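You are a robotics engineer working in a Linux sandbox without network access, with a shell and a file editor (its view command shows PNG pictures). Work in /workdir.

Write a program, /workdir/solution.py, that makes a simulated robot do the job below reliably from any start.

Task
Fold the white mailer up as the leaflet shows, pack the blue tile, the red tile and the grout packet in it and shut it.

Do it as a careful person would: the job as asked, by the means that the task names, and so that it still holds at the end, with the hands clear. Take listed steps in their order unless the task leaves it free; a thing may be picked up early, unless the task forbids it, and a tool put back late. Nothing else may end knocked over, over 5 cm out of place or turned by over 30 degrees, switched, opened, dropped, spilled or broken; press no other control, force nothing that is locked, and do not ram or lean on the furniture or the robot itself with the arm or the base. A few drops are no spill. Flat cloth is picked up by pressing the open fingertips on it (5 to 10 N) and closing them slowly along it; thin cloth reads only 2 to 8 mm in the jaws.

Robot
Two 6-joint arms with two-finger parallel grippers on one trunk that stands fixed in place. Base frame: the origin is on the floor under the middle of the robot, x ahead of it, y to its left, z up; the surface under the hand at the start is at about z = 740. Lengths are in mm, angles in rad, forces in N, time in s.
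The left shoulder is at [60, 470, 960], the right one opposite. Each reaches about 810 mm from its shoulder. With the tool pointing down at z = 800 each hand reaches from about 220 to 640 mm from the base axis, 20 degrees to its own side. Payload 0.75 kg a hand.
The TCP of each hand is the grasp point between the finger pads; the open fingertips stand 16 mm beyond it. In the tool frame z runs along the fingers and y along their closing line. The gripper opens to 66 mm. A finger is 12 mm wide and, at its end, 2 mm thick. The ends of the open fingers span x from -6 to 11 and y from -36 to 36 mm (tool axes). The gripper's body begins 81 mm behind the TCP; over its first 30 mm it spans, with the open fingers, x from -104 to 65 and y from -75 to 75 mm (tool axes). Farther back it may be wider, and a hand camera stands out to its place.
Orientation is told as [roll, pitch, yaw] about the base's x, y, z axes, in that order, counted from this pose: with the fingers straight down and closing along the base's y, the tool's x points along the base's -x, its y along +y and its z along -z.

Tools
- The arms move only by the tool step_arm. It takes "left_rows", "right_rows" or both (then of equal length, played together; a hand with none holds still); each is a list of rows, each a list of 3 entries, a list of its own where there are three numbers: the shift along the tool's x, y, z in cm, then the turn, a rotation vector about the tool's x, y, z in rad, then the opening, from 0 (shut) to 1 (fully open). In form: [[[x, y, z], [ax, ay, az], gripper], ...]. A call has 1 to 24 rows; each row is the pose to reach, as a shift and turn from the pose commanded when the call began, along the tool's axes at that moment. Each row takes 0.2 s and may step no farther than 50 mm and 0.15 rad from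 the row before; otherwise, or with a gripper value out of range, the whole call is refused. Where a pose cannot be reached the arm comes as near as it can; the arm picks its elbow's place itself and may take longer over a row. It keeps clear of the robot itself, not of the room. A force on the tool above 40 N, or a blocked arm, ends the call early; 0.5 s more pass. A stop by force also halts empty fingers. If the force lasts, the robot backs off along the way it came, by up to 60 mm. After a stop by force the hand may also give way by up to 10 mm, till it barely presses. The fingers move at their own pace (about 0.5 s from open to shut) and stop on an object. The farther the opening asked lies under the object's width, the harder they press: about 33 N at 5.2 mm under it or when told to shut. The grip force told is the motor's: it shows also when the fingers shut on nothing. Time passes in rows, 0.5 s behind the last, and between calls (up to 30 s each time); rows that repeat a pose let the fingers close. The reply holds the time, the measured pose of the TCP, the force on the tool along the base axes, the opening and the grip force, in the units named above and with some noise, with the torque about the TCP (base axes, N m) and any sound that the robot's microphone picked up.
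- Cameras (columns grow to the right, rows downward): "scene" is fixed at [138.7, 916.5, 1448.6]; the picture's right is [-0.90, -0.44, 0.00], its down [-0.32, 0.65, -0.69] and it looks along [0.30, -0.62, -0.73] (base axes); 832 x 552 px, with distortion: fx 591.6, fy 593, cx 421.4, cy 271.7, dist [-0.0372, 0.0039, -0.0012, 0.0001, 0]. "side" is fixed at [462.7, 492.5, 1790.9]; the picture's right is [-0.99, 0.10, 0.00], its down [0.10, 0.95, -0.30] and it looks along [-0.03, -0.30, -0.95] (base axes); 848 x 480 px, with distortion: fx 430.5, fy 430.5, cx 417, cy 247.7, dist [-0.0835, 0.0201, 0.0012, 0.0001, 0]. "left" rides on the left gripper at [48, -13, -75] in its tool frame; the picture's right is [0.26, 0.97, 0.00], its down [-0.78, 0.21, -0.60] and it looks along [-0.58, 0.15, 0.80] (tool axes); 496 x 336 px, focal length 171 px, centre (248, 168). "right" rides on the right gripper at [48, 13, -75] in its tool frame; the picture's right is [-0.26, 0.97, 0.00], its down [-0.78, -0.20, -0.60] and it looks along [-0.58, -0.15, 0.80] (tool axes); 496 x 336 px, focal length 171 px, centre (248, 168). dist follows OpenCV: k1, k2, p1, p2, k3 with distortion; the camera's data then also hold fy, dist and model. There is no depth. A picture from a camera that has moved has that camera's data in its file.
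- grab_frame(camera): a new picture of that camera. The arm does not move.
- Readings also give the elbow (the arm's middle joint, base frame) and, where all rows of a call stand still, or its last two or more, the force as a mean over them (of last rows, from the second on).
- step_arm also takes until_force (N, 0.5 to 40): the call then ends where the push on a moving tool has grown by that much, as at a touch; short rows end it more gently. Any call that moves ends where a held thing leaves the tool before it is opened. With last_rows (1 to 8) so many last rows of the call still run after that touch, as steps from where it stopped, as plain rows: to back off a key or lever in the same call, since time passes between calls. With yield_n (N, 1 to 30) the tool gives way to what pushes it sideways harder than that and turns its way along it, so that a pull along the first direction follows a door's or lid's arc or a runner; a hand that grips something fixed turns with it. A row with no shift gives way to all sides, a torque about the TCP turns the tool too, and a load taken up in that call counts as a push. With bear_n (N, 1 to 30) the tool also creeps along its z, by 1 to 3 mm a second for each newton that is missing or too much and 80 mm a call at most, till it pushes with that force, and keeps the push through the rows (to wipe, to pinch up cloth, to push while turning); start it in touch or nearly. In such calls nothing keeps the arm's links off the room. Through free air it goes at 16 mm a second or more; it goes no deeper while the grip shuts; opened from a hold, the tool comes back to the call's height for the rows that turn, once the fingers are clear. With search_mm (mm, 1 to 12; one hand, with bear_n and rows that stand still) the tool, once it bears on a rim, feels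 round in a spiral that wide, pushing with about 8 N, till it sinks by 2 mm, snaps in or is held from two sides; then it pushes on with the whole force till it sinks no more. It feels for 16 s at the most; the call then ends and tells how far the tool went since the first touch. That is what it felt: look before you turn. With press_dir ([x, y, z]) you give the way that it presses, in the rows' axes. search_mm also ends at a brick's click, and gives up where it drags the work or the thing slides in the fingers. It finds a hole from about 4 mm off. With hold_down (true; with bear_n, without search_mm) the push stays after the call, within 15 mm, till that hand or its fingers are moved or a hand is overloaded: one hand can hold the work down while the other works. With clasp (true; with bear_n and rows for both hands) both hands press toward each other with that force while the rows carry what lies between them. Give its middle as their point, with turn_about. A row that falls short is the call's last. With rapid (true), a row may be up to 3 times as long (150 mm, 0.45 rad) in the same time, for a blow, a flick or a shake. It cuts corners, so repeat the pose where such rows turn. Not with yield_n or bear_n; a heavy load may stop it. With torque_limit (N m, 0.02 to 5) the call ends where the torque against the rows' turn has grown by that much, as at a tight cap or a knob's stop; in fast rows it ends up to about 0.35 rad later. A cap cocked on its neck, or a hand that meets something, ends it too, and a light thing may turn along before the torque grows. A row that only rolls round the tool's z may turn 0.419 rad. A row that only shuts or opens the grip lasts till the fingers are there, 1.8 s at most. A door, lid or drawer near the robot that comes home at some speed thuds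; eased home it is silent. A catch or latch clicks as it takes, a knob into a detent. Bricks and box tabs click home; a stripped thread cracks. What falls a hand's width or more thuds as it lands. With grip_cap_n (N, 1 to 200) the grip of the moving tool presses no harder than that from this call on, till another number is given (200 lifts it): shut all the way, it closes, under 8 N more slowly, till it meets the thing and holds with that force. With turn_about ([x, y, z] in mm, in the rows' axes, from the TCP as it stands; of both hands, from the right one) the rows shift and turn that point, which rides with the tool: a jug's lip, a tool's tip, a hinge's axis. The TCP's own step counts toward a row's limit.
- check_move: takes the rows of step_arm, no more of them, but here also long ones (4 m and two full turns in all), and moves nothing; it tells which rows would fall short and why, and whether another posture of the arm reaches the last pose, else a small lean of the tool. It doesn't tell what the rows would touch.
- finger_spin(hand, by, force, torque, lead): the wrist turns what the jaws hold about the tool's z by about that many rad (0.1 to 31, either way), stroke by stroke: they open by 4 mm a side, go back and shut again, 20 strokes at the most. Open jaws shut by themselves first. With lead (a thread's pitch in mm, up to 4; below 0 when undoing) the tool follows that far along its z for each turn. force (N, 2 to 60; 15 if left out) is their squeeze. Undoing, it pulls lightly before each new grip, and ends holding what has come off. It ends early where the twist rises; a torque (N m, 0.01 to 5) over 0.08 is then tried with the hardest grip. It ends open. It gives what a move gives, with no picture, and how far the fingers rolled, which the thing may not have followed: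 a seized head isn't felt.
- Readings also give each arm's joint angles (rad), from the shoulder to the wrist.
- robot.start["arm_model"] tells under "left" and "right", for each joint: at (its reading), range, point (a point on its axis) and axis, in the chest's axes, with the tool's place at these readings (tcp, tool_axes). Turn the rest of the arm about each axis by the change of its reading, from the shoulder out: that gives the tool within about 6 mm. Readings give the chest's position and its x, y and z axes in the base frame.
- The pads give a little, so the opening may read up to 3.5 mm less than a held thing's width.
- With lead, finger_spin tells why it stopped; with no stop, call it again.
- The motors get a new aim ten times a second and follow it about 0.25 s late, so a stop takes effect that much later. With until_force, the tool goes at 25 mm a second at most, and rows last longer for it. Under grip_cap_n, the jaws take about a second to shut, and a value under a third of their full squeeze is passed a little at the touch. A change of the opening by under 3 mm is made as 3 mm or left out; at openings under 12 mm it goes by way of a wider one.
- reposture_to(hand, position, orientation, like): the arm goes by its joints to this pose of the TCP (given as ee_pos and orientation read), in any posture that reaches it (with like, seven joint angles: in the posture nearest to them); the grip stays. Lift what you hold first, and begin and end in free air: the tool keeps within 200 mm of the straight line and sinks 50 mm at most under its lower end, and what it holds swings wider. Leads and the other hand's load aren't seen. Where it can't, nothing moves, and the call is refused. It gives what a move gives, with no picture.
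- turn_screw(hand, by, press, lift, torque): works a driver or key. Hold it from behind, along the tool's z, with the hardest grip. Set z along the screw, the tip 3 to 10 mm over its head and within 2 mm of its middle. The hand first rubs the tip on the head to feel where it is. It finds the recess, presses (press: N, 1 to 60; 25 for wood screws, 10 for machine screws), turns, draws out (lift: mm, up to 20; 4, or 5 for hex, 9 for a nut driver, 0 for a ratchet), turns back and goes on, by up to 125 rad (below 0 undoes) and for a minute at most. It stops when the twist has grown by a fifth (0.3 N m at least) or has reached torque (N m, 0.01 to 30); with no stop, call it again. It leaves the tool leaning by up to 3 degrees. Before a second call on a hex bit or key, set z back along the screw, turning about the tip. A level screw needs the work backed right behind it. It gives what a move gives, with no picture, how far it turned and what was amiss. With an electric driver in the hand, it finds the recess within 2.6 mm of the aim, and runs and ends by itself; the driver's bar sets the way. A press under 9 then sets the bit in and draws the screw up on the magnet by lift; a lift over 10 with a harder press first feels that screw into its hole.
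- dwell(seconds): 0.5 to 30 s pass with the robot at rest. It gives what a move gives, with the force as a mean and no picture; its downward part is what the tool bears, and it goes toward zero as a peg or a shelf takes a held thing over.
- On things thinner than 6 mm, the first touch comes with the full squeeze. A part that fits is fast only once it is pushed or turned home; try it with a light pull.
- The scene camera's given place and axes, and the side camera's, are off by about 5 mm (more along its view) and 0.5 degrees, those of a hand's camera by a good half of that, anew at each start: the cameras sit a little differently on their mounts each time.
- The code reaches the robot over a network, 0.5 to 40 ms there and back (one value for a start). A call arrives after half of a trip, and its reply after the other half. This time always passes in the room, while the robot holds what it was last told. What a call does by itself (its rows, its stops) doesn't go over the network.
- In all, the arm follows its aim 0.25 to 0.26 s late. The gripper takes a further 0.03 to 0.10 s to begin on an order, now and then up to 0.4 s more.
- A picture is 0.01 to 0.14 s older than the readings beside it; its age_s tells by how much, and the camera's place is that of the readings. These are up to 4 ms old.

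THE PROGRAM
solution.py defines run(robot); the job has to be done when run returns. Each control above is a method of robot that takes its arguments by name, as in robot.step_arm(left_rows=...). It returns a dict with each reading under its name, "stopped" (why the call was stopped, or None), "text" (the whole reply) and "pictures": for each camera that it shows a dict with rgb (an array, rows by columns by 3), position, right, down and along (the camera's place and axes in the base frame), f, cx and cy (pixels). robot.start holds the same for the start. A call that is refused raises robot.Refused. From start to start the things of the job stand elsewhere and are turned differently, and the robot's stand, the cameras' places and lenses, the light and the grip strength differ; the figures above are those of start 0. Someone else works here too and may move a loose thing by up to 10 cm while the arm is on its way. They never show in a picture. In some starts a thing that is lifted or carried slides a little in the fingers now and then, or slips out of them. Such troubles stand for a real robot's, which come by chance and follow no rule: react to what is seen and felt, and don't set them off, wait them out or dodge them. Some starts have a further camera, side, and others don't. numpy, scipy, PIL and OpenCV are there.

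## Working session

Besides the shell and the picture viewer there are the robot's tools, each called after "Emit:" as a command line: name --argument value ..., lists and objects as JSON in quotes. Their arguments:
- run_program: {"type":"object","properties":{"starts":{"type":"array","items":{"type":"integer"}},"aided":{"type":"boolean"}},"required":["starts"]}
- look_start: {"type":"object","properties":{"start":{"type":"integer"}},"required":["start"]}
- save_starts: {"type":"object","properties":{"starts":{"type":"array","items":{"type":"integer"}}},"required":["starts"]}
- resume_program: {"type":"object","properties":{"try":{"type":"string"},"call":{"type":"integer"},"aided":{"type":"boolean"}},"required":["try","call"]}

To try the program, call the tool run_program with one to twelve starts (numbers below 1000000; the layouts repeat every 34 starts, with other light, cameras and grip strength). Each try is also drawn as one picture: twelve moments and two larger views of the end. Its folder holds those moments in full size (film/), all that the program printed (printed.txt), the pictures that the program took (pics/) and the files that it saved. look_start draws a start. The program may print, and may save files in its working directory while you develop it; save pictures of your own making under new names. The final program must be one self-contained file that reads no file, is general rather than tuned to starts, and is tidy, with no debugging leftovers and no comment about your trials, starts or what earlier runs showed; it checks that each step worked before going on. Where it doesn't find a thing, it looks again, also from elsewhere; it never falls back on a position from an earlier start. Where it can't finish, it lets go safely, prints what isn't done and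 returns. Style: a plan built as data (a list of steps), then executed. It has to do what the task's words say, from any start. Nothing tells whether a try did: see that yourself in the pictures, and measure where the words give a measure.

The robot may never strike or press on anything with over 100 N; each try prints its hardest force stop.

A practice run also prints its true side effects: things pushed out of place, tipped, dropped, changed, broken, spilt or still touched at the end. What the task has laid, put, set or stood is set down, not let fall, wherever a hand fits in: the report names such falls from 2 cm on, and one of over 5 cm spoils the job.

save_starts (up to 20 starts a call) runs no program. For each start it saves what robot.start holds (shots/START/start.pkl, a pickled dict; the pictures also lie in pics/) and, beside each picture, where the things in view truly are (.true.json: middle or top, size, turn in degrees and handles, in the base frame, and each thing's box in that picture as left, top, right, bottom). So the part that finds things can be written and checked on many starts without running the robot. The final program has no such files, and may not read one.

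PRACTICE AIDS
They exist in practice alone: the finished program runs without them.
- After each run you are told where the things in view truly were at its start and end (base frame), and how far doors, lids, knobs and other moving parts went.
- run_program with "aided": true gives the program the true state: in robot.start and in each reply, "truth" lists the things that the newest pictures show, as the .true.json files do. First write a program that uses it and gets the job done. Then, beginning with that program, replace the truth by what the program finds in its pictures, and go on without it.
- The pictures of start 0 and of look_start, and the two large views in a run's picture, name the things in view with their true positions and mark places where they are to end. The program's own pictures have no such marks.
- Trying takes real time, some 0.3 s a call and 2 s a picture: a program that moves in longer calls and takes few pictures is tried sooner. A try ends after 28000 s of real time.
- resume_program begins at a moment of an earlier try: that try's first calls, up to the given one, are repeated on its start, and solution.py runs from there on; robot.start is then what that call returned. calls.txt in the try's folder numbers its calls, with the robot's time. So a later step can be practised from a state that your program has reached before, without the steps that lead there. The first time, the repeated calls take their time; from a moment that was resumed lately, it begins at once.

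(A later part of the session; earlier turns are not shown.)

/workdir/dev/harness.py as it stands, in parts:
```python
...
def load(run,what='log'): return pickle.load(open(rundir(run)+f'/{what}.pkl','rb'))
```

```bash
cd /workdir/dev; sed -n 370,710p plan.py
```

```text
    def astride(self, side, way, outer, top, tilt, spare=0.0, clear=0.0):
        """The pose and opening with one fingertip on a side's inner wall and the other behind its outer wall."""
        (spin, v, lean), s = way, SIDES[side]
        frame = self.local(side + " inner", **curled(side, outer, top))
        lie = max(outer + top, 114 - tilt) * DEG
        tip = place(frame, [s * INNER_EDGE, v, -CARD / 2 - clear]) - 22 * np.array([s * np.cos(lie), 0, np.sin(lie)])
        thick = FINGER_END * (outer + top < 180 - tilt)
        opening = np.clip(spare + (HALF_LENGTH + np.interp(top, [150, 170], [3.5, CARD / 2]) - s * tip[0]) / np.cos(tilt * DEG) - thick, 0, OPEN)
        return self.at(tip, turn(lean * DEG * U) @ slant(tilt, -s * U), spin * U,
                       pad(opening + 2 * thick, -s * spin)), opening

    def squeeze(self, side, way, keys):
        """Rolls a side's inner wall down and squeezes it against the outer one, till its tabs are home."""
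        rig = self.rig
        rig.move("left", [self.astride(side, way, *key) for key in between(keys, 8)])
        self.note("rolled", cam="left")
        rig.move("left", [self.astride(side, way, 90, *key)[0] for key in ((166, -6), (169, -2), (174, 3), (180, 6))], 0, rest=2)
        self.note("squeezed", cam="left")
        if not 3.5 < rig.arms["left"].width < 8:
            raise Failure(f"the {side} side is not rolled in")
        clicks = rig.heard.count("click")
        upright = self.astride(side, way, 90, 180, -2)[0]
        upright[:3, 3] += place(rig.tool("left"), TIP) - place(upright, TIP)
        rig.move("left", upright, 0)
        if clicks < 2:
            rig.move("left", pose(None, -7 * W) @ upright, 0, 3, rest=2, push=-15 * W, grip_cap_n=8)
            clicks += rig.heard.count("click")
            self.note(f"seated {clicks}", cam="left")
            rig.move("left", rig.tool("left"), 0)
        rig.grip("left", 30, grip_cap_n=200)
        self.expect_side(side, 90, 180)

    def roll_left_side(self):
        first = self.side_angles("left")
        keys = [(*first, 50), (70, 24, 46), (88, 50, 45), (90, 90, 27), (90, 135, 6), (90, 163, -6)]
        way = self.approach("left", product((1, -1), (0, -15), (0, 12, 24)), lambda way: [
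            (self.astride("left", way, *keys[0], clear=20)[0], {})] + [
            (self.astride("left", way, *key)[0], curled("left", *key[:2])) for key in keys], 0, side_panels("left"))
        self.rig.move("left", [self.astride("left", way, *keys[0])], speed=10)
        self.squeeze("left", way, keys)

    def leave_ears(self):
        rig = self.rig
        for push in (8, 4, 0):
            rig.move("right", rig.aimed("right"), push=-push * W)
        rig.move("right", pose(None, 8 * W) @ rig.aimed("right"), speed=2)
        self.back_off("right", 10, 20)
        self.back_off("right", 60, 25)
        self.look("right", "left", "scene")

    def swing_keys(self, way):
        tilt = way[-1]
        return [(10, 20, OPEN, tilt), (50, 8, OPEN, tilt), (74, 12, OPEN, tilt), (88, 42, OPEN, tilt),
                (90, 66, 40, tilt), (90, 148 - tilt, 0, tilt)]

    def take_right_side(self):
        """Tips the box by its left wall, for the right hand to get a finger under the right side."""
        rig = self.rig
        self.hold = way = self.reach_side("right", product((1,), (194,), (-33,), (16, 12, 20, 24, 8, 28, 4), (50, 56, 62)),
                                          self.swing_keys, OPEN, 20)
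        rig.grip("left", 0)
        level, base = rig.aimed("left"), self.belief.base()
        rig.move("left", nudge([0, 0, 0, *(-12 * DEG * base[:3, 1])], place(base, [-HALF_LENGTH, 0, 0])) @ level, speed=3)
        self.note("tilted", "left", "right")
        rig.move("right", [self.under_side("right", way, *spot, OPEN) for spot in ((248, 20), (224, 20))], speed=10)
        rig.move("left", level, speed=3)
        self.grip_side("right", way, 8, OPEN)
        rig.grip("left", 30)
        self.back_off("left", 70)
        self.look("left", "right")

    def raise_right_side(self):
        """Drags the right ears in with the left hand while the right one swings the outer wall up past them."""
        rig = self.rig
        way = self.approach("left", product((-55, -48), (10, 18, 3)), lambda way: [
            (self.on_ears(way, 0, *key)[0], {}) for key in ((30, 0), (0, 0), (0, 16))], 62, side_panels("right"))
        rig.move("left", [self.on_ears(way)], speed=8)
        rig.move("left", [self.on_ears(way)], push=-10 * W)
        rig.move("left", [self.on_ears(way, inward=16)], speed=4, push=-10 * W)
        self.note("ears", "left", "left")
        keys = [(8, 82 - self.hold[-1], 0, self.hold[-1])] + self.swing_keys(self.hold)[:2] + [(72, 8, OPEN, self.hold[-1]), (42, 4, OPEN, self.hold[-1])]
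        for a, b in zip(keys, keys[1:]):
            rig.move("right", [self.on_side("right", self.hold, *key) for key in between([a, b], 8)])
            self.note(str(b), "right", "left")
        self.expect_side("right", *keys[-1][:2])
        rig.move("left", [self.on_ears(way, 0, 35, 16)], speed=12)
        self.look("left", "right")

    def swing_right_side(self):
        """Pins the floor with the left hand while the right one swings the right side up and over."""
        rig = self.rig

        def tool(way, w):
            spin, v = way
            return self.at([-48, v, w], -W, spin * V)

        way = self.approach("left", product((-1, 1), (-12, -22)), lambda way: [
            (tool(way, w), curled("right", 90, top)) for w, top in ((90, 0), (2, 60), (2, 90))], 0, ["floor"])
        rig.move("left", tool(way, 2), speed=20)
        rig.move("left", tool(way, 2), push=-7 * W)
        self.note("pinned", "left", "left")
        keys = self.swing_keys(self.hold)[1:]
        rig.move("right", [self.on_side("right", self.hold, *key) for key in between(keys, 8)])
        self.note("over", "right", "left")
        self.expect_side("right", *keys[-1][:2])
        self.back_off("left", 85)
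        self.look("left", "right")

    def roll_right_side(self):
        rig = self.rig
        outer, top = self.side_angles("right")
        keys = [(outer, top + 10, -36, 20), (outer, top + 12, 14, 20), (90, 118, 14, 0), (90, 135, 6, 0), (90, 163, -6, 0)]
        way = self.approach("left", product((-1, 1), (18, 10, 26), (12, 6, 0)), lambda way: [
            (self.astride("right", way, *keys[0], 28)[0], {})] + [
            (self.astride("right", way, *key)[0], {}) for key in keys], OPEN, side_panels("right"), 2)
        rig.move("left", [self.astride("right", way, *keys[0])], speed=8)
        self.note("taken", "left", "left")
        self.back_off("right", 0, 8)
        self.back_off("right", 190)
        rig.move("left", [self.astride("right", way, *key) for key in between(keys[:2], 7)])
        self.note("astride", "left", "left")
        keys = keys[1:]
        self.squeeze("right", way, keys)
        self.back_off("left", 80)
        self.look("left", "scene")

    def find(self, name, *cameras):
        pass

    def reaches(self, hand, tool, opening, points):
        rows = self.rig.posture(hand, [raised(tool, 45), tool])[0]
        return rows is not None and all(self.rig.gap(hand, q, opening, points) > 2 for q in rows)

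    def grips(self, hand, name, frames, ways):
        """Those ways of gripping a thing in which a hand has room for it in all of some places."""
        points = self.obstacles(without=[name, "board", "floor"])
        return [way for way in ways if all(self.reaches(hand, frame @ grasp(*way), SIZES[name][1], points) for frame in frames)]

    def carry(self, hand, name, ways, goal, drop):
        """Picks a thing up and sets it down in another place, coming straight down by so much."""
        rig, width, first = self.rig, SIZES[name][1], self.things[name]
        self.park(OTHER[hand])
        way = self.roomiest(hand, ways, lambda way: [(raised(goal, h) @ grasp(*way), {}) for h in (drop, 0)], width + 4,
                            ["floor", *SIZES], enough=5)
        self.go(hand, raised(first, 45) @ grasp(*way), OPEN, 2, [first @ grasp(*way)])
        self.find(name, hand)
        if np.abs(place(first, block(name)) - place(self.things[name], block(name))).max() > 15:
            return
        tool = self.things[name] @ grasp(*way)
        rig.move(hand, [raised(tool, 25), tool], speed=10, rest=1)
        rig.grip(hand, 0, grip_cap_n=GRIP_FORCE[name])
        self.note("gripped", hand)
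        rig.move(hand, raised(tool, 45), speed=12, rest=2, carrying=True)
        tool = goal @ grasp(*way)
        self.things.pop(name)
        self.go(hand, raised(tool, drop), 0, 2, [tool])
        rig.settle(hand)
        self.note("above", hand, hand)
        rig.move(hand, raised(tool, 6), speed=14, carrying=True)
        rig.move(hand, raised(tool, -1.5), speed=4, rest=1)
        rig.grip(hand, width + 6)
        rig.move(hand, raised(tool, drop), speed=20, grip_cap_n=200)
        self.things[name] = goal
        self.find(name, hand)

    def park(self, hand):
        target = pose(DOWN, [330, -SIDES[hand] * 400 + 120, 900])
        if np.linalg.norm(self.rig.aimed(hand) - target) > 20:
            self.go(hand, target, OPEN)

    def draw_nearer(self, name):
        """Drags a thing that no hand can grip towards the middle, by a fingertip on its top."""
        rig, top = self.rig, place(self.things[name], SIZES[name][2] * W)
        shift, points = 45 * unit([350, 0, top[2]] - top), self.obstacles(without=[name, "board"])
        for tilt, hand, bearing, spin in product((0, 20, 40, 55), SIDES, (0, 90, -90), (90, -90, 0, 180)):
            bearing += np.arctan2(*(top - rig.arms[hand].shoulder)[1::-1]) / DEG
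            tool = hand_pose(np.eye(4), top, slant(tilt, compass(bearing)), compass(bearing + spin))
            if self.reaches(hand, tool, 0, points) and self.reaches(hand, pose(None, shift) @ tool, 0, points):
                self.park(OTHER[hand])
                self.go(hand, raised(tool, 45), 0, 0, [tool])
                rig.move(hand, tool, speed=10)
                rig.move(hand, [tool, pose(None, shift) @ tool], speed=6, push=-8 * W)
                self.note("drawn", hand, hand)
                rig.move(hand, raised(rig.tool(hand), 45))
                self.things[name] = pose(None, shift) @ self.things[name]
                return self.find(name, hand)
        raise Failure(f"the {name} is out of reach")

    def relay(self, name, onward):
        """Brings a thing to a free place from which the left hand can take it in one of some ways."""
        points = self.obstacles(without=[name])[:, :2]
        spots = [pose(about_z(yaw * DEG), [x, y, TABLE]) for y in (0, -40, 40, -80, -120, -160) for x in (340, 310, 380, 280)
                 for yaw in (90, 120) if np.linalg.norm(points - [x, y], axis=1).min() > 75]
        ways = [(spin, lean, roll) for roll in leans(0, 8) for lean in leans(0, 12, 24, 36, 48) for spin in (1, -1)]
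        for hand in SIDES:
            picks = self.grips(hand, name, [self.things[name]], ways)[:4]
            for spot in spots:
                if (puts := self.grips(hand, name, [spot], picks)) and self.grips("left", name, [spot], onward):
                    return self.carry(hand, name, puts, spot, 45)
        self.draw_nearer(name)

    def pack(self, name, u, w):
        for other in SIZES:
            self.find(other)
        berth = self.belief.base() @ pose(about_z(90 * DEG), [u, 3, w])
        onward = list(product((1, -1), leans(0, 10, 20), (0,)))
        onward = [way for way in onward if self.reaches("left", berth @ grasp(*way), 54, self.obstacles(without=["floor", *SIZES]))]
        for _ in range(7):
            if np.abs(self.things[name][:3, 3] - berth[:3, 3]).max() < 20:
                return self.look("left")
            for half_turn in (0, np.pi):
                self.things[name] = self.things[name] @ pose(about_z(half_turn))
                if ways := self.grips("left", name, [self.things[name]], onward):
                    self.carry("left", name, ways, berth, 90 - w)
                    break
            else:
                self.relay(name, onward)
        raise Failure(f"the {name} is not in the mailer")

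    def on_left_wing(self, way, wing, lid, out=0.0):
        bias, spin = way
        frame = self.local("left wing", **{"left wing": wing, "lid": lid})
        return self.at(place(frame, [-130, 210, 0]), frame[:3, :3] @ compass(-np.interp(wing, [5, 80], [20, bias])),
                       spin * frame[:3, 2], TIP + [0, 0, out])

    def on_right_wing(self, way, wing, lid, clear=0.0):
        bearing, closing = way
        return self.against("right wing", {"right wing": wing, "lid": lid}, [130, 210],
                            slant(np.interp(wing, [30, 90], [58, 52]), compass(180 - bearing)), closing * V, clear)

    def fold_left_wing(self):
        rig = self.rig
        keys = [(0, self.belief.angles()["lid"]), (40, -5), (93, -5)]
        self.left_way = way = self.approach("left", product((68, 62, 74), (1, -1)), lambda way: [
            (self.on_left_wing(way, *keys[0], 45), {})] + [
            (self.on_left_wing(way, *key), {"left wing": key[0], "lid": key[1]}) for key in between(keys + [(93, 35)], 25)], 30, ["left wing"])
        keys[0] = self.belief.angles()["left wing"], self.belief.angles()["lid"]
        rig.move("left", self.on_left_wing(way, *keys[0]), speed=10)
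        rig.grip("left", 0, grip_cap_n=8)
        rig.move("left", [self.on_left_wing(way, *key) for key in between(keys, 5)])
        self.note("folded", cam="scene")
        self.belief.expect("left wing", keys[-1][0])
        self.belief.expect("lid", keys[-1][1])

    def fold_right_wing(self):
        lid = self.belief.angles()["lid"]
        self.right_way = way = self.approach("right", product((-8, 0, 10), (1, -1)), lambda way: [
            (self.on_right_wing(way, 0, lid, 22), {})] + [
            (self.on_right_wing(way, *key), {"right wing": key[0], "lid": key[1]})
            for key in ((0, lid), (45, lid), (93, lid), (93, 45))], 0, ["right wing"])
        self.rig.move("right", [self.on_right_wing(way, wing, lid) for wing in steps(0, 94, 6)], speed=10)
        self.note("folded", "right")
        self.belief.expect("right wing", 94)
        self.look("left", "right")

    def lower_wings(self):
        rig, lids = self.rig, steps(-5, 36, 3)
        rig.play({"left": rig.line("left", [(self.on_left_wing(self.left_way, 93, lid), 0) for lid in lids]),
                  "right": rig.line("right", [(self.on_right_wing(self.right_way, 94, lid), 0) for lid in lids])})
        rig.move("right", [self.on_right_wing(self.right_way, 94, lids[-1], clear) for clear in (4, 8, 30)])
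        self.belief.expect("lid", lids[-1])
        self.look("right", "scene")

    def fold_tuck(self):
        rig = self.rig
        keys = [(0, self.belief.angles()["lid"]), (20, 42), (90, 42)]

        def tool(way, tuck, lid, out=0.0):
            bias, spin = way
            frame = self.local("tuck", tuck=tuck, lid=lid)
            return self.at(place(frame, [69, 248.2 + 35, 0]), frame[:3, :3] @ compass(180 + bias), spin * frame[:3, 2], TIP + [0, 0, out])

        way = self.approach("right", product((0, -12), (1, -1)), lambda way: [(tool(way, *keys[0], 40), {})] + [
            (tool(way, *key), {"tuck": key[0], "lid": key[1]}) for key in between(keys, 25)], 28, ["tuck", "right wing"], 2)
        keys[0] = self.belief.angles()["tuck"], self.belief.angles()["lid"]
        rig.move("right", tool(way, *keys[0]), speed=10)
        rig.grip("right", 0, grip_cap_n=15)
        rig.grip("left", 24, grip_cap_n=200)
        self.back_off("left", 85)
        rig.move("right", [tool(way, *key) for key in between(keys, 6)])
        self.note("folded", "right")
        self.belief.expect("tuck", keys[-1][0])
        self.belief.expect("lid", keys[-1][1])
        self.look("left", "right")

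    def tuck_in(self):
        """Pinches the lid and the tuck towards each other, and lowers the tuck behind the front wall."""
        rig = self.rig

        def tool(way, tuck, lid, spare=0.0):
            spin, lean = way
            back, front = (place(self.local(name, tuck=tuck, lid=lid), [0, 248.2 + v, -CARD / 2])
                           for name, v in (("lid", -37), ("tuck", 40)))
            return (self.at((back + front) / 2, turn(lean * DEG * unit(back - front)) @ np.cross(back - front, U), spin * (back - front)),
                    min(np.linalg.norm(back - front) + spare, OPEN))

        keys = [(self.belief.angles()["tuck"], self.belief.angles()["lid"]), (118, 45), (118, 60), (108, 68)]
        way = self.approach("left", product((1, -1), (0, -15)), lambda way: [(raised(tool(way, *keys[0])[0], 50), {})] + [
            (tool(way, *key)[0], {"tuck": key[0], "lid": key[1]}) for key in keys[:-1]], OPEN, ["tuck", "lid"], 2)
        keys[0] = self.belief.angles()["tuck"] + 3, self.belief.angles()["lid"]
        rig.move("left", [tool(way, *keys[0], 12)], speed=10, rest=1)
        rig.grip("left", tool(way, *keys[0])[1])
        rig.grip("right", 8, grip_cap_n=200)
        self.back_off("right", 70)
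        self.note("taken", cam="right")
        for a, b in zip(keys, keys[1:]):
            rig.move("left", [tool(way, *key) for key in between([a, b], 4)])
            self.note(f"tuck {b}", cam="right")
        self.belief.expect("tuck", keys[-1][0])
        self.belief.expect("lid", keys[-1][1])
        rig.grip("left", tool(way, *keys[-1], 6)[1])
        self.back_off("left", 60)
        self.look("left", "right")

    def press_lid(self):
        rig, first = self.rig, self.belief.angles()["lid"]

        def tool(closing, lid, clear=0.0):
            return self.against("lid", {"lid": lid}, [0, 129 + 100], -W, compass(closing), clear)

        way = self.approach("left", (90, 270, 180, 0), lambda way: [(tool(way, first, 35), {}), (tool(way, 90), {"lid": 90})], 0, ["lid", "tuck", "front"])
        rig.move("left", [tool(way, lid) for lid in steps(first, 90, 2)], speed=8)
        self.note("down", "left", "right")
        rig.move("left", tool(way, 90), push=-14 * W, rest=2)
        self.note("pressed", "left", "right")
        rig.move("left", tool(way, 90, 50), speed=10)
        self.belief.expect("lid", 90)
        self.belief.expect("tuck", 90)
        self.look("left", "right", "scene")
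        rig.robot.dwell(seconds=10)
        self.look("right")

    def note(self, tag):
        pass
```

```bash
cd /workdir/dev; for f in common.py harness.py dry.py exp.py region.py v_look.py v_find.py tops.py sheet.py; do echo "#### $f"; cat $f; done; cat ../last
```

```text
#### common.py
from harness import *
import harness
def lean(tilt,az): return np.array([np.sin(tilt*DEG)*np.cos(az*DEG),np.sin(tilt*DEG)*np.sin(az*DEG),-np.cos(tilt*DEG)])
def tool_at(p,tilt,az,spin):
    R=turn(np.array([np.sin(az*DEG),-np.cos(az*DEG),0])*tilt*DEG)@about_z(spin*DEG)@DOWN; return pose(R,p-R@TIP)
def calibrate(H):
    rig=Rig(H); b=rig.belief
    for h in rig.arms: rig.anchor(h)
    m=H.th['white mailer']; b.reset(0,m['centre'][0],.5); b.reset(1,m['centre'][1],.5); b.reset(5,m['yaw']*DEG,.3*DEG); B=b.base()
    for hand,other,park,spots in (('left','right',[300,-250,1000],[((0,0,150),0,0,0),((0,120,90),20,180,80),((80,0,70),35,-90,-60),((-120,30,60),35,90,60),((0,-20,60),35,180,-130),((-150,0,50),45,-90,-90),((0,60,60),10,0,20)]),
                           ('right','left',[350,620,1000],[((200,0,150),30,60,60),((170,0,80),45,70,120),((170,0,80),45,40,0),((200,0,50),40,90,70)])):
        rig.travel(other,pose(DOWN,park)); views=[]
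        for p,t,a,s in spots:
            rig.travel(hand,tool_at(place(B,p),t,a,s),rest=2); views.append(rig.view(hand))
        arm=rig.arms[hand]; m0=arm.mount; arm.mount=seat_camera(m0,[v.picture for v in views],arm.width); say('mount',arm.mount[:3,3]-m0[:3,3],turn_of(arm.mount[:3,:3]@m0[:3,:3].T)/DEG)
        say([int(100*b.fit([v],(24,16,12,8,6,4,3,2.5),True)) for v in views],b.errors(hand)[:3],b.errors(hand)[3:12]/DEG)
    rig.travel('right',pose(DOWN,[300,-250,1000]))
    say([round(b.fit([rig.view(c)],(16,12,8,6,4,3,2.5),True),2) for c in rig.fixed]); rig.move('left',pose(DOWN,[380,420,900]),speed=40); est(rig); mark(rig,'cal')
    return rig

def sync(H,rig,look='left'):
    b=rig.belief; m=H.th['white mailer']; b.reset(0,m['centre'][0],1.5); b.reset(1,m['centre'][1],1.5); b.reset(5,m['yaw']*DEG,.7*DEG)
    for k,v in H.angles(False).items(): b.expect(k,v,.3)
    if look: b.fit([rig.view(look)],(5,3,2.5))
def on_panel(b,name,uv,pointing,sign=1,point=TIP,w=0,**ang):
    a=b.angles(); a.update({k.replace('_',' '):v for k,v in ang.items()})
    return hand_pose(unfold(b.base(),a)[name],[*uv,w],pointing,np.array([0,0,sign*1.]),point)
def along(b,name,uv,d,sign=1,point=TIP,w=0,**ang):
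    """tool on a panel, pointing as near to d (box frame) as the panel's plane allows"""
    a=b.angles(); a.update({k.replace('_',' '):v for k,v in ang.items()})
    F=unfold(b.base(),a)[name]; p=(b.base()[:3,:3]@np.array(d,float))@F[:3,:3]; p[2]=0
    return hand_pose(F,[*uv,w],p,np.array([0,0,sign*1.]),point)
import plan
from plan import *
class Aided(Job):
    def look(self,*cams):
        H=harness.H; rig=self.rig; b=self.belief
        if H.rb.__class__.__name__=='Mock': return
        vs=[]; A={}
        for c in cams: vs.append(snap(rig,c,'look')); A.update(H.angles())
        m=H.th['white mailer']; b.reset(0,m['centre'][0],1.); b.reset(1,m['centre'][1],1.); b.reset(5,m['yaw']*DEG,.5*DEG)
        for k,v in A.items(): b.expect(k,v,.3)
        b.fit(vs,(4,3,2.5)); say('look (%d/%d)'%(b.matched.sum(),b.seen.sum()),truth())
    def find(self,name,*cams):
        H=harness.H; key={'board':'sample board'}.get(name,name)
        if H.rb.__class__.__name__!='Mock':
            for c in cams: snap(self.rig,c,'find')
        elif name in self.things: return
        t=H.th[key]; self.things[name]=pose(about_z(t['yaw']*DEG+np.pi*(name in self.things and np.cos(t['yaw']*DEG-turn_of(self.things[name][:3,:3])[2])<0)),[*t['centre'][:2],t['foot_top_z'][0]]); say('find',name,t['centre'],t['yaw'],t['tilt'])
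    def note(self,tag,hand='left',cam=None):
        if cam: snap(self.rig,cam,tag)
        st(self.rig,tag,hand)
    def chosen(self,best): say('chose %.0f'%best[0],best[1])
    def weighed(self,hand,option,rows,opening,clouds):
        import os
        if os.environ.get('W') and rows is None:
            q=np.array([0,0,1.5,0,1.5,0]); Q=np.array([q:=self.rig.arms[hand].joints_for(t,self.belief.errors(hand),q) for t in clouds]); print(option,'no posture',Q[:,2].min().round(2),Q[:,3],Q[:,4],Q[:,5])
        elif os.environ.get('W'):
            g=np.array([self.rig.gap(hand,q,opening,c) for q,c in zip(rows,clouds)]); k=g.argmin(); P=clouds[k]
            if g.min()>float(os.environ['W']):
                p=P[np.argmin([self.rig.gap(hand,rows[k],opening,p[None]) for p in P])]; T=self.rig.arms[hand].true_pose(rows[k],self.belief.errors(hand))
                print(option,g.round().astype(int),'free' if self.rig.gap(hand,rows[k],opening,P[:0])<=g.min() else (*place(inverse(self.belief.base()),p).astype(int).tolist(),place(inverse(T),p).astype(int).tolist()),'q5',rows[:,4])
#### harness.py
import pickle,glob,copy,traceback,time
from core import *
import core
np.set_printoptions(precision=1,suppress=True,linewidth=200)
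LONG={'front wall':'front','back wall':'back','lid':'lid','tuck flap':'tuck'}
for s in SIDES: LONG.update({f'{s} outer wall':f'{s} outer',f'{s} wall top':f'{s} rim',f'{s} inner wall':f'{s} inner',f'{s} lid wing':f'{s} wing',f'{s} front ear':f'{s} front ear',f'{s} back ear':f'{s} back ear'})
def short(n): return ''.join(w[0] for w in n.split()) if ' ' in n else n[:1].upper()
def fmt(a,lo=.5): return ' '.join(f'{short(k)}={a[k]:.0f}' for k in CREASES if k in a and abs(a[k])>lo)
class Proxy:
    """counts calls and remembers the truth of practice runs"""
    def __init__(s,robot):
        s.rb=robot; s.start=robot.start; s.Refused=robot.Refused; s.n=0; s.th={}; s.f=open('log.txt','w'); s.log=[]; s.marks={}; s.r=robot.start; s.note(s.r); s.t0=time.time()
    def note(s,r): s.fresh={t['name']:t for t in r.get('truth',[])}; s.th.update(s.fresh)
    def p(s,*a): print(*a,file=s.f,flush=True)
    def __getattr__(s,name):
        if name.startswith('_'): raise AttributeError(name)
        def call(**k):
            r=getattr(s.rb,name)(**k); s.n+=1; s.note(r)
            if name!='grab_frame' and 'left_ee_pos' in r: s.r=r
            for l in r['text'].split('\n'):
                if not l.startswith(('left_','right_','chest','time_s','taken','left joints','right joints','stops so')): s.p('  >',s.n,l)
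            return r
        return call
    def angles(s,fresh=True): return {LONG[n[13:]]:t['now'] for n,t in (s.fresh if fresh else s.th).items() if n[13:] in LONG}
H=None
def say(*a): H.p(H.n,*a)
def truth():
    m=H.th.get('white mailer')
    return '' if m is None else '| T %d %d %d %d t%d '%(*m['centre'],m['yaw'],m['tilt'])+fmt(H.angles())
def st(rig,tag='',hand='left',point=TIP):
    B=rig.belief.base()
    say(tag,'at',place(inverse(B),place(rig.tool(hand),point)),'miss',rig.miss(hand,point)@B[:3,:3],'g',rig.arms[hand].width,'F',(np.array(H.r[hand+'_wrist_force'])@B[:3,:3]).round().astype(int),truth())
def est(rig,tag=''):
    b=rig.belief; say(tag,'E %.0f %.0f %.1f'%(*b.mean[:2],b.mean[5]/DEG),fmt(b.angles()),'(%d/%d)'%(b.matched.sum(),b.seen.sum()),truth())
def keep(rig,v,tag=''):
    H.log.append(dict(n=H.n,tag=tag,cam=v.name,pic=v.picture,q=v.q,hidden=np.packbits(v.hidden),C=rig.belief.camera(v)[0],mean=rig.belief.mean.copy(),th=dict(H.th),fresh=list(H.fresh),tools={h:(rig.tool(h),rig.arms[h].width) for h in rig.arms})); return v
def snap(rig,cam,tag=''): return keep(rig,rig.view(cam),tag)
def mark(rig,name):
    r=rig.robot; rig.robot=None; H.marks[name]=(H.n,H.r['time_s'],pickle.dumps(rig),dict(H.th)); rig.robot=r; say('MARK',name,'t=%.0f real %.0f'%(H.r['time_s'],time.time()-H.t0))
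def resumed(robot):
    """the saved state that belongs to the moment this run resumes from"""
    if robot.start['time_s']<.5: return None,None
    best=None
    for f in sorted(glob.glob('/workdir/runs/*/marks.pkl')):
        for name,(n,t,blob,th) in pickle.load(open(f,'rb')).items():
            if abs(t-robot.start['time_s'])<3:
                try: rig=pickle.loads(blob)
                except Exception: continue
                d=sum(np.linalg.norm(a.forward(a.q)[:3,3]-robot.start[h+'_ee_pos']) for h,a in rig.arms.items())+abs(t-robot.start['time_s'])*3
                if best is None or d<=best[0]: best=(d,name,n,rig,th,f)
    d,name,H.n,rig,th,f=best; H.th={**th,**H.th}; rig.robot=H; say('resumed',f[14:-10],name,round(d,1)); rig.read(robot.start); return rig,name
def session(robot,main):
    global H
    H=Proxy(robot)
    try: main(H,*resumed(robot))
    except Exception as e: H.p('  File "',' < '.join(f'{f.name}:{f.lineno}' for f in traceback.extract_tb(e.__traceback__)[:0:-1]),repr(e))
    finally:
        pickle.dump(H.log,open('log.pkl','wb')); pickle.dump(H.marks,open('marks.pkl','wb'))
def overlay(e,mean=None,sc=1.,C=None):
    p=e['pic']; im=cv2.resize(p['rgb'][:,:,::-1],None,fx=sc,fy=sc,interpolation=cv2.INTER_CUBIC); b=Belief(None)
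    i,X,px,n,kind,w=visible_marks(viewof(e),e['C'] if C is None else C,b.panels(e['mean'] if mean is None else mean))
    for q,k in zip(px,kind): cv2.circle(im,tuple(int(a) for a in ((q+.5)*sc-.5)*16),16,[(0,0,255),(0,200,0),(0,255,255)][k],-1,cv2.LINE_AA,4)
    return im
def viewof(e):
    s=e['pic']['rgb'].shape[:2]; v=View(e['cam'],e['pic'],e['q']); v.hidden=np.unpackbits(e['hidden'])[:s[0]*s[1]].reshape(s)>0; v.camera=e['C']; return v
def tile(ims,cols,name='a'):
    ims=ims+[ims[0]*0]*(-len(ims)%cols); cv2.imwrite(f'/workdir/view/{name}.png',np.vstack([np.hstack(ims[i:i+cols]) for i in range(0,len(ims),cols)]))
def rundir(run):
    r,_,s=str(run).partition(':'); return glob.glob(f'/workdir/runs/{int(r):03d}_start{s or "*"}')[0]
def load(run,what='log'): return pickle.load(open(rundir(run)+f'/{what}.pkl','rb'))
#### dry.py
"""kinematic stand-in for the robot: catches reach and code errors"""
import sys,os,json; sys.path.insert(0,'/workdir/dev')
from harness import *
class Mock:
    class Refused(Exception): pass
    def __init__(s,n):
        s.start=pickle.load(open(f'/workdir/shots/{n}/start.pkl','rb')); th={}
        for f in glob.glob(f'/workdir/shots/{n}/pics/*.true.json'):
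            for t in json.load(open(f))['things']: th[t['name']]=t
        s.start['truth']=list(th.values()); s.r=dict(s.start,text=''); s.C={}; s.A={h:Arm(h,s.start) for h in SIDES}; s.q={h:s.A[h].q for h in SIDES}
    def put(s,h,M,near=None):
        s.q[h]=s.A[h].solve(M,s.q[h] if near is None else near); j=s.q[h].copy(); j[[0,3,5]]*=SIDES[h]; s.r[h+'_joint angles']=np.insert(j,2,0)
        s.C[h]=M; s.r[h+'_ee_pos']=list(M[:3,3]); s.r[h+'_orientation']=list(Rotation.from_matrix(M[:3,:3]@DOWN).as_euler('xyz'))
    def reposture_to(s,hand,position,orientation,**k): s.put(hand,pose(Rotation.from_euler('xyz',orientation).as_matrix()@DOWN,position)); return dict(s.r)
    def step_arm(s,**k):
        for h in ('left','right'):
            if h+'_rows' in k:
                C=s.C[h]
                for a in k[h+'_rows']: s.put(h,C@pose(turn(a[1]),np.array(a[0])*10))
                s.r[h+'_gripper_width']=max(a[2]*66,5.5); n=len(k[h+'_rows'])
        s.r['time_s']+=.5+.2*n; return dict(s.r)
    def dwell(s,seconds): return dict(s.r)
    def grab_frame(s,camera): p=s.start['pictures'][camera]; return dict(s.r,pictures={camera:dict(p,rgb=p['rgb']*0)})
def watch():
    play=Rig.play
    def checked(self,plans,*a,**k):
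        import inspect
        for h,rows in plans.items():
            P=self.cloud(OTHER[h]); fr=[f for f in inspect.stack() if f.filename.endswith(('plan.py','exp.py'))][0]
            g=min(self.gap(h,q,o,P) for q,o in rows); arm=self.arms[h]
            low=min(place(arm.true_pose(q,self.belief.errors(h)),(BODY[:,None,0]+CUBE*BODY[:,None,1]).reshape(-1,3))[:,2].min() for q,o in rows)-TABLE
            Q=np.array([arm.aim]+[q for q,o in rows]); jump=np.abs(np.diff(Q,axis=0)).max()
            if g<5 or low<3 or jump>.4: print(f'  ! {fr.function}:{fr.lineno} {h} gap {g:.0f} body {low:.0f} jump {jump:.2f}',Q.min(0),Q.max(0))
        return play(self,plans,*a,**k)
    Rig.play=checked
    travel=Rig.travel
    def told(self,hand,target,opening=None,points=np.zeros((0,3)),rest=0,then=()):
        then=list(then)
        try: return travel(self,hand,target,opening,points,rest,then)
        except Failure:
            arm=self.arms[hand]; o=arm.opening if opening is None else opening; Bi=inverse(self.belief.base())
            for tag,q in [('from',arm.aim)]+[('to',arm.joints_for(t,self.belief.errors(hand),np.array([0,0,1.5,0,1.5,0]))) for t in [target]+then[-1:]]:
                P=np.r_[points,self.cloud(OTHER[hand])]; g=[self.gap(hand,q,o,p[None]) for p in P[::2]]; p=P[::2][np.argmin(g)]; T=arm.true_pose(q,self.belief.errors(hand))
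                print(tag,q,'tip',place(Bi@T,TIP),'gap %.0f none %.0f'%(min(g),self.gap(hand,q,o,P[:0])),'box',place(Bi,p),'tool',place(inverse(T),p))
            raise
    Rig.travel=told
if __name__=='__main__':
    watch()
    os.makedirs('/tmp/dry',exist_ok=True); os.chdir('/tmp/dry'); import exp
    m=Mock(int(sys.argv[1]))
    if len(sys.argv)>2:
        n,t,blob,th=load(int(sys.argv[2]),'marks')[sys.argv[3]]; rig=pickle.loads(blob); print('call',n)
        for h,a in rig.arms.items(): m.put(h,a.forward(a.q),a.q); m.C[h]=a.command
        m.r['time_s']=t; m.r['truth']=list(th.values()); m.start=dict(m.r)
    exp.run(m); L=open('log.txt').read(); print(L[L.find('File "')-2:] if 'File "' in L else 'dry ok t=%.0f'%m.r['time_s'])
#### exp.py
from common import *
def run(robot): session(robot,main)
def steps_of(J):
    return [('hold',J.hold_blank),('lfe',J.fold_ear,'left','front'),('lbe',J.fold_ear,'left','back'),('rbe',J.fold_ear,'right','back'),('rfe',J.fold_ear,'right','front'),
       ('f1',J.raise_wall,'front',55),('b1',J.raise_wall,'back',70),('lside',J.crease_left_side),('front',J.swing_flap,'front',HEIGHT,(-35,-55),94,OPEN,True),('hfront',J.hold_front),('back',J.raise_wall,'back',91),('hback',J.hold_back),('lid',J.lay_lid_back),('lroll',J.roll_left_side),('free',J.leave_ears),
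       ('rtake',J.take_right_side),('rraise',J.raise_right_side),('rswing',J.swing_right_side),('rroll',J.roll_right_side),
       ('blue',J.pack,'blue tile',-31,CARD),('red',J.pack,'red tile',31,CARD),('packet',J.pack,'grout packet',0,CARD+16),('lwing',J.fold_left_wing),('rwing',J.fold_right_wing),('lower',J.lower_wings),('tuck',J.fold_tuck),('in',J.tuck_in),('shut',J.press_lid)]
def main(H,rig,at):
    if rig is None: rig=calibrate(H); at='cal'
    J=rig.__dict__.setdefault('job',Aided(rig)); b=rig.belief
    P=[('cal',)]+steps_of(J)
    for n,f,*a in P[[p[0] for p in P].index(at)+1:]: f(*a); mark(rig,n)
#### region.py
"""which steps are feasible for which blank poses (kinematic only)"""
import sys,os; os.environ['OMP_NUM_THREADS']='1'
from dry import *
import exp,plan,common,harness
from multiprocessing import Pool
VERB=os.environ.get('V')
def trial(P):
    os.makedirs('/tmp/dry',exist_ok=True); os.chdir('/tmp/dry')
    H=harness.H=Proxy(Mock(5)); rig=Rig(H); b=rig.belief
    for h in rig.arms: rig.anchor(h)
    b.reset(0,P[0],.5); b.reset(1,P[1],.5); b.reset(5,P[2]*DEG,.01); J=common.Aided(rig); out=[]; cur=['']
    rig.travel('right',pose(DOWN,[300,-250,1000])); rig.move('left',pose(DOWN,[380,420,900]),speed=40)
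    def bad(t):
        if cur[0]+t not in out: out.append(cur[0]+t)
    room=J.roomiest
    def roomiest(hand,options,*a,**k):
        options=list(options); os.environ['W']='-25' if cur[0] in (VERB or '').split(',') else ''
        try: return room(hand,options,*a,**k)
        except Failure:
            bad(':'+hand[0].upper())
            if VERB=='f':
                print('--',cur[0]); os.environ['W']='-25'
                try: room(hand,options,*a,**k)
                except Failure: pass
                del os.environ['W']
            return options[0]
    J.roomiest=roomiest
    J.chosen=lambda best: 0<best[0]<6 and bad('~%.0f'%best[0])
    travel=rig.travel
    def trav(hand,target,opening=None,*a,**k):
        try: travel(hand,target,opening,*a,**k)
        except Failure as e:
            if 'way' in str(e): bad(':way')
            elif cur[0]+':'+hand[0].upper() not in out: bad(':to'+hand[0])
            arm=rig.arms[hand]; arm.q=arm.aim=arm.solve(target,np.array([0,0,1.5,0,1.5,0])); arm.command=arm.forward(arm.aim); H.rb.put(hand,arm.command,arm.aim); arm.opening=arm.opening if opening is None else opening
    rig.travel=trav; play=rig.play
    def pl(plans,*a,**k):
        for h,rows in plans.items():
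            Q=np.array([rig.arms[h].aim]+[q for q,o in rows])
            if np.abs(np.diff(Q,axis=0)).max()>.45 and not any(o.startswith(cur[0]+':') for o in out): bad('j')
            if VERB=='j' and (np.abs(np.diff(Q,axis=0)).max()>.45 or (Q<LOWER).any() or (Q>UPPER).any()): print('  !',cur[0],h,'jump %.2f'%np.abs(np.diff(Q,axis=0)).max(),Q[0,2:],Q[-1,2:],Q[:,2:].min(0),Q[:,2:].max(0))
        try: play(plans,*a,**k)
        except Failure: bad(':lim')
    rig.play=pl
    for n,f,*a in exp.steps_of(J):
        if n in('blue','red','packet'):
            if not os.environ.get('ALL'): break
            J.park('right'); J.park('left'); continue
        cur[0]=n; f(*a)
    return P,out
if __name__=='__main__':
    with Pool(2) as p:
        for P,out in p.imap(trial,list(product(*[eval(a) for a in sys.argv[1:4]]))): print(*P,' '.join(out),flush=True)
#### v_look.py
import os,sys; os.environ['OMP_NUM_THREADS']='1'
from harness import *
from multiprocessing import Pool
def groups(L):
    out=[]
    for e in L:
        if e['tag']=='look':
            if out and out[-1][-1]['n']==e['n']-1: out[-1].append(e)
            else: out.append([e])
    return out
def one(d):
    M=pickle.load(open(d+'/marks.pkl','rb')); out=[]; n=0
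    if not M: return out,0
    import common
    rig=pickle.loads(list(M.values())[0][2]); b=rig.belief
    for g in groups(pickle.load(open(d+'/log.pkl','rb'))):
        A={LONG[k[13:]]:e['th'][k]['now'] for e in g for k in e['fresh'] if k[13:] in LONG}; m=g[-1]['th']['white mailer']
        b.mean=g[0]['mean'].copy(); a0=b.angles()
        for k in range(22): b.reset(k,None,.3 if k<3 else .1*DEG if k<6 else 2*DEG)
        t=time.time(); q=b.observe([viewof(e) for e in g]); a=b.angles(); n+=1
        bad=[f'{short(k)} {a0[k]:.0f}>{a[k]:.0f}/{v:.0f}({b.matched[NAMES.index(k)]}/{b.seen[NAMES.index(k)]})' for k,v in A.items() if abs(a[k]-v)>4 and 'rim' not in k and 'inner' not in k]
        bad+=[f'{s[0]}top {a[s+" rim"]+a[s+" inner"]:.0f}/{A[s+" rim"]+A[s+" inner"]:.0f}' for s in SIDES if s+' rim' in A and s+' inner' in A and abs(a[s+' rim']+a[s+' inner']-A[s+' rim']-A[s+' inner'])>4]
        dp=np.linalg.norm(b.mean[:2]-m['centre'][:2])
        if bad or dp>3 or q<.6: out.append(f"{d[14:17]}:{g[0]['n']} {''.join(e['cam'][0] for e in g)} q{q:.2f} d{dp:.0f} {time.time()-t:.1f}s "+' '.join(bad))
    return out,n
if __name__=='__main__':
    D=[d for d in sorted(glob.glob('/workdir/runs/*')) if eval(sys.argv[1],{'r':int(d[14:17])}) and os.path.exists(d+'/marks.pkl')]; N=0
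    with Pool(2) as p:
        for out,n in p.imap(one,D):
            N+=n
            for l in out: print(l[:170])
    print(N,'looks')
#### v_find.py
from harness import *
import sys
for run in sys.argv[1:]:
  for e in load(run):
    if e['tag'] in('find','above'):
        v=viewof(e); out=[]; t0=time.time()
        for name in GOODS:
            t=e['th'][name]; xy=spot_thing(name,[v])
            if e['tag']=='above' and t['foot_top_z'][0]>775: xy=np.add(t['centre'][:2],3)
            if xy is None: out.append('-'+'!'*(name in e['fresh'])); continue
            f=fit_thing(name,[v],pose(None,[*xy,t['foot_top_z'][0]])); d=np.linalg.norm(place(e['tools'][e['cam']][0],TIP)-t['centre'])
            out.append('d%3.0f: %3.0f %3.0f %3.0f'%(d,*(f[:2,3]-t['centre'][:2]),(turn_of(f[:3,:3])[2]/DEG-t['yaw']+90)%180-90))
        print(e['n'],e['tag'],e['cam'][0],' | '.join(out),'%.1f'%(time.time()-t0))
#### tops.py
from harness import *
import json
def start(n):
    s=pickle.load(open(f'/workdir/shots/{n}/start.pkl','rb')); th={}
    for f in glob.glob(f'/workdir/shots/{n}/pics/*.true.json'):
        for t in json.load(open(f))['things']: th[t['name']]=t
    return s,th
if __name__=='__main__':
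    ims=[]; sc=4.
    X,Y=np.meshgrid(np.arange(1100,100,-sc),np.arange(800,-400,-sc),indexing='ij'); G=np.stack([X,Y,X*0+TABLE],-1)
    px=lambda P:np.c_[(800-P[:,1])/sc,(1100-P[:,0])/sc].round().astype(np.int32)
    for n in range(34):
        s,th=start(n); p=s['pictures']['side']; im=lookup(p['rgb'],project(p,camera_pose(p),G))[:,:,::-1].copy()
        B=pose(about_z(-92*DEG),[388,224,TABLE])
        for q in px(place(B,MARK_POINT[MARK_SORT==CUT])): im[q[1],q[0]]=(0,255,0)
        cv2.putText(im,str(n),(3,20),0,.7,(0,255,255),2); ims.append(im)
        m=th['white mailer']; b=th.get('sample board'); print(n,m['centre'][:2],m['yaw'],b and (b['centre'][:2],b['yaw']))
    tile(ims,6)
#### sheet.py
import sys,glob,pickle,cv2,numpy as np
# sheet.py [run] [cols] [scale] [idx list]
run=sys.argv[1] if len(sys.argv)>1 and sys.argv[1]!='-' else sorted(glob.glob('/workdir/runs/*'))[-1]
if run.isdigit(): run=glob.glob(f'/workdir/runs/{int(run):03d}_*')[0]
cols=int(sys.argv[2]) if len(sys.argv)>2 else 4; sc=float(sys.argv[3]) if len(sys.argv)>3 else .8
L=pickle.load(open(run+'/log.pkl','rb'))
if len(sys.argv)>4: L=[L[i] for i in eval(sys.argv[4]) if i<len(L)]
ims=[]
for e in L:
    im=cv2.resize(e['pic']['rgb'][:,:,::-1],(int(496*sc),int(336*sc)),interpolation=cv2.INTER_AREA if sc<1 else cv2.INTER_CUBIC)
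    cv2.putText(im,f"{e['n']} {e['tag']}",(4,16),0,.55,(0,255,255),2); ims.append(im)
ims+=[ims[0]*0]*(-len(ims)%cols)
cv2.imwrite('/workdir/view/sheet.png',np.vstack([np.hstack(ims[i:i+cols]) for i in range(0,len(ims),cols)]))
#!/bin/bash
d=$(ls -d /workdir/runs/* | tail -1); date +%H:%M; cat $d/log.txt | cut -c1-220 | tail -${N:-60}; python3 /workdir/dev/sheet.py - "$@"
```

```bash
cd /workdir; ls runs | tail -5; for d in runs/058_*; do echo == $d; tail -4 $d/log.txt | cut -c1-200; done; cd dev; cat v_room.py v_blank.py; python3 -c "
import pickle,numpy as np
np.set_printoptions(precision=0,suppress=True,linewidth=200)
L=pickle.load(open('layouts.pkl','rb'))
print(type(L)); 
for k in list(range(34)):
    e=L[k]; print(k,{a:(np.round(b).astype(int).tolist() if np.size(b)<6 else np.shape(b)) for a,b in e.items()} if isinstance(e,dict) else e)
" | cut -c1-260
```

```text
056_start5
057_start5
058_start1
058_start14
058_start32
== runs/058_start1
82 nipped 739.69 741.10 at [121.3  79.3   0.4] miss [ 0.7 -1.3 -1. ] g 55.8 F [ -7 -10  11] | T 390 320 741 -90 t0 lbe=73
84 tipped at [119.4  77.9  11.6] miss [-0.1  0.1 -0.6] g 49.3 F [-4 -8  9] | T 390 320 741 -90 t0 lbe=73
86 look (115/115) | T 390 320 741 -90 t0 lbe=73
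  File " tip_flap:189 < fold_ear:227 < main:11 Failure('the right back ear did not come up')
== runs/058_start14
135 nipped 739.01 741.02 at [-205.    -0.4    0. ] miss [ 0.5  0.4 -0.3] g 58.8 F [ 2 -7  7] | T 373 259 741 -104 t0 rfe=73 rbe=74 lfe=74 lbe=73
137 tipped at [-197.8   -0.9   15.4] miss [-1.5  0.9  2.1] g 52.9 F [-1 -4  3] | T 373 259 741 -104 t0 rfe=73 rbe=74 lfe=74 lbe=73
139 look (64/64) | T 373 259 741 -104 t0 rfe=73 rbe=74 lr=-1 li=1 lfe=74 lbe=73
  File " tip_flap:189 < crease_left_side:351 < main:11 Failure('the left inner did not come up')
== runs/058_start32
87 look (152/153) | T 388 283 741 -93 t0 rw=1 rfe=1 rbe=8
89 most at [ 37.4 100.3  31.1] miss [-0.6 -0.3 -0.2] g 40.1 F [1 1 4] | T 388 288 741 -93 t0 rw=1 rfe=1 rbe=13 lbe=72
91 look (160/160) | T 388 288 741 -93 t0 rw=1 rfe=1 rbe=13 lbe=72
  File " swing_flap:223 < fold_ear:228 < main:11 Failure('the right back ear did not come up')
from v_thing import *
L=pickle.load(open('layouts.pkl','rb')); edge=MARK_POINT[MARK_SORT==CUT]
def boardgap(F,P):
    q=np.abs(place(inverse(F),P)[:,:2])-[70,130]; return (np.linalg.norm(np.maximum(q,0),axis=1)+np.minimum(q.max(1),0)).min()
def leafgap(leaf,P):
    D=cv2.distanceTransform((~leaf).astype(np.uint8),cv2.DIST_L2,5)*CELL; i=((P[:,:2]-GRID[0,0])/CELL).round().astype(int); return D[i[:,0],i[:,1]].min()
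if __name__=='__main__':
  print('   '+' | '.join(' '.join('%3d'%x for x in (330,355,380))+' @%d'%a for a in (-85,-95,-105,-115)))
  for n,l in L.items():
    row=[]
    for a in (-85,-95,-105,-115):
        r=[]
        for x in (330,355,380):
            ys=[y for y in range(230,420,5) if boardgap(l['F']['board'],P:=place(pose(about_z(a*DEG),[x,y,0]),edge))>10][:1]
            P=place(pose(about_z(a*DEG),[x,ys[0],0]),edge); r.append(('%3d'%ys[0] if ys[0]>230 else '  .')+('L' if leafgap(l['leaf'],P)<8 else ' '))
        row.append(''.join(r))
    print('%2d'%n,'     | '.join(row))
from tops import *
from dry import Mock
CELL=4.0
GRID=np.mgrid[0:960:CELL,-440:840:CELL].transpose(1,2,0)
def overhead(view,camera,height):
    points=np.dstack([GRID,np.full(GRID.shape[:2],TABLE+height)])
    pixels=project(view.picture,camera,points)
    seen=in_frame(view.picture,pixels)&(lookup(view.hidden.astype(np.uint8),pixels)==0)&(unit(points-camera[:3,3])@camera[:3,2]>0.5)&(GRID[...,0]>STAND_FRONT+25)
    return lookup(view.picture['rgb'],pixels).astype(np.float32),seen
def paleness(rgb,seen):
    level=np.log(rgb[...,2]+10); 
    return seen*np.clip((level-np.percentile(level[seen],35))/0.25-1.6,-1,1)
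def best_match(score,inside,radius,yaws):
    cells=np.mgrid[-radius:radius+1,-radius:radius+1].transpose(1,2,0)*CELL
    best=(-np.inf,)
    for yaw in yaws:
        shape=inside(cells@about_z(yaw*DEG)[:2,:2]).astype(np.float32)
        ring=cv2.dilate(shape,np.ones((7,7)))-shape
        match=cv2.filter2D(score.astype(np.float32),-1,shape/shape.sum()-ring/ring.sum(),borderType=cv2.BORDER_CONSTANT)
        best=max(best,(match.max()/2,*GRID.reshape(-1,2)[match.argmax()],yaw))
    return best
if __name__=='__main__':
    ims=[]
    for n in range(34):
        s,th=start(n); rig=Rig(Mock(n)); m=th['white mailer']; out=[]; t=time.time()
        rig.robot.grab_frame=lambda camera:s
        for c in ('scene','side','left'):
            v=rig.view(c); sc=paleness(*overhead(v,rig.belief.camera(v)[0],CARD))
            r=best_match(sc,lambda p:panel_at(p)>=0,85,range(-180,180,3)); out.append('%s %.2f %4.0f %4.0f %3.0f'%(c,r[0],r[1]-m['centre'][0],r[2]-m['centre'][1],r[3]-m['yaw']))
            if c=='scene': ims.append(cv2.cvtColor((sc[::-1,::-1]*127+128).astype(np.uint8),cv2.COLOR_GRAY2BGR))
        print(n,' | '.join(out),'%.1fs'%(time.time()-t))
    tile(ims,6)
<class 'dict'>AttributeError: 'dict' object has no attribute 'rint'

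The above exception was the direct cause of the following exception:

Traceback (most recent call last):
  File "<string>", line 7, in <module>
    e=L[k]; print(k,{a:(np.round(b).astype(int).tolist() if np.size(b)<6 else np.shape(b)) for a,b in e.items()} if isinstance(e,dict) else e)
                        ~~~~~~~~^^^
TypeError: loop of ufunc does not support argument 0 of type dict which has no callable rint method
```

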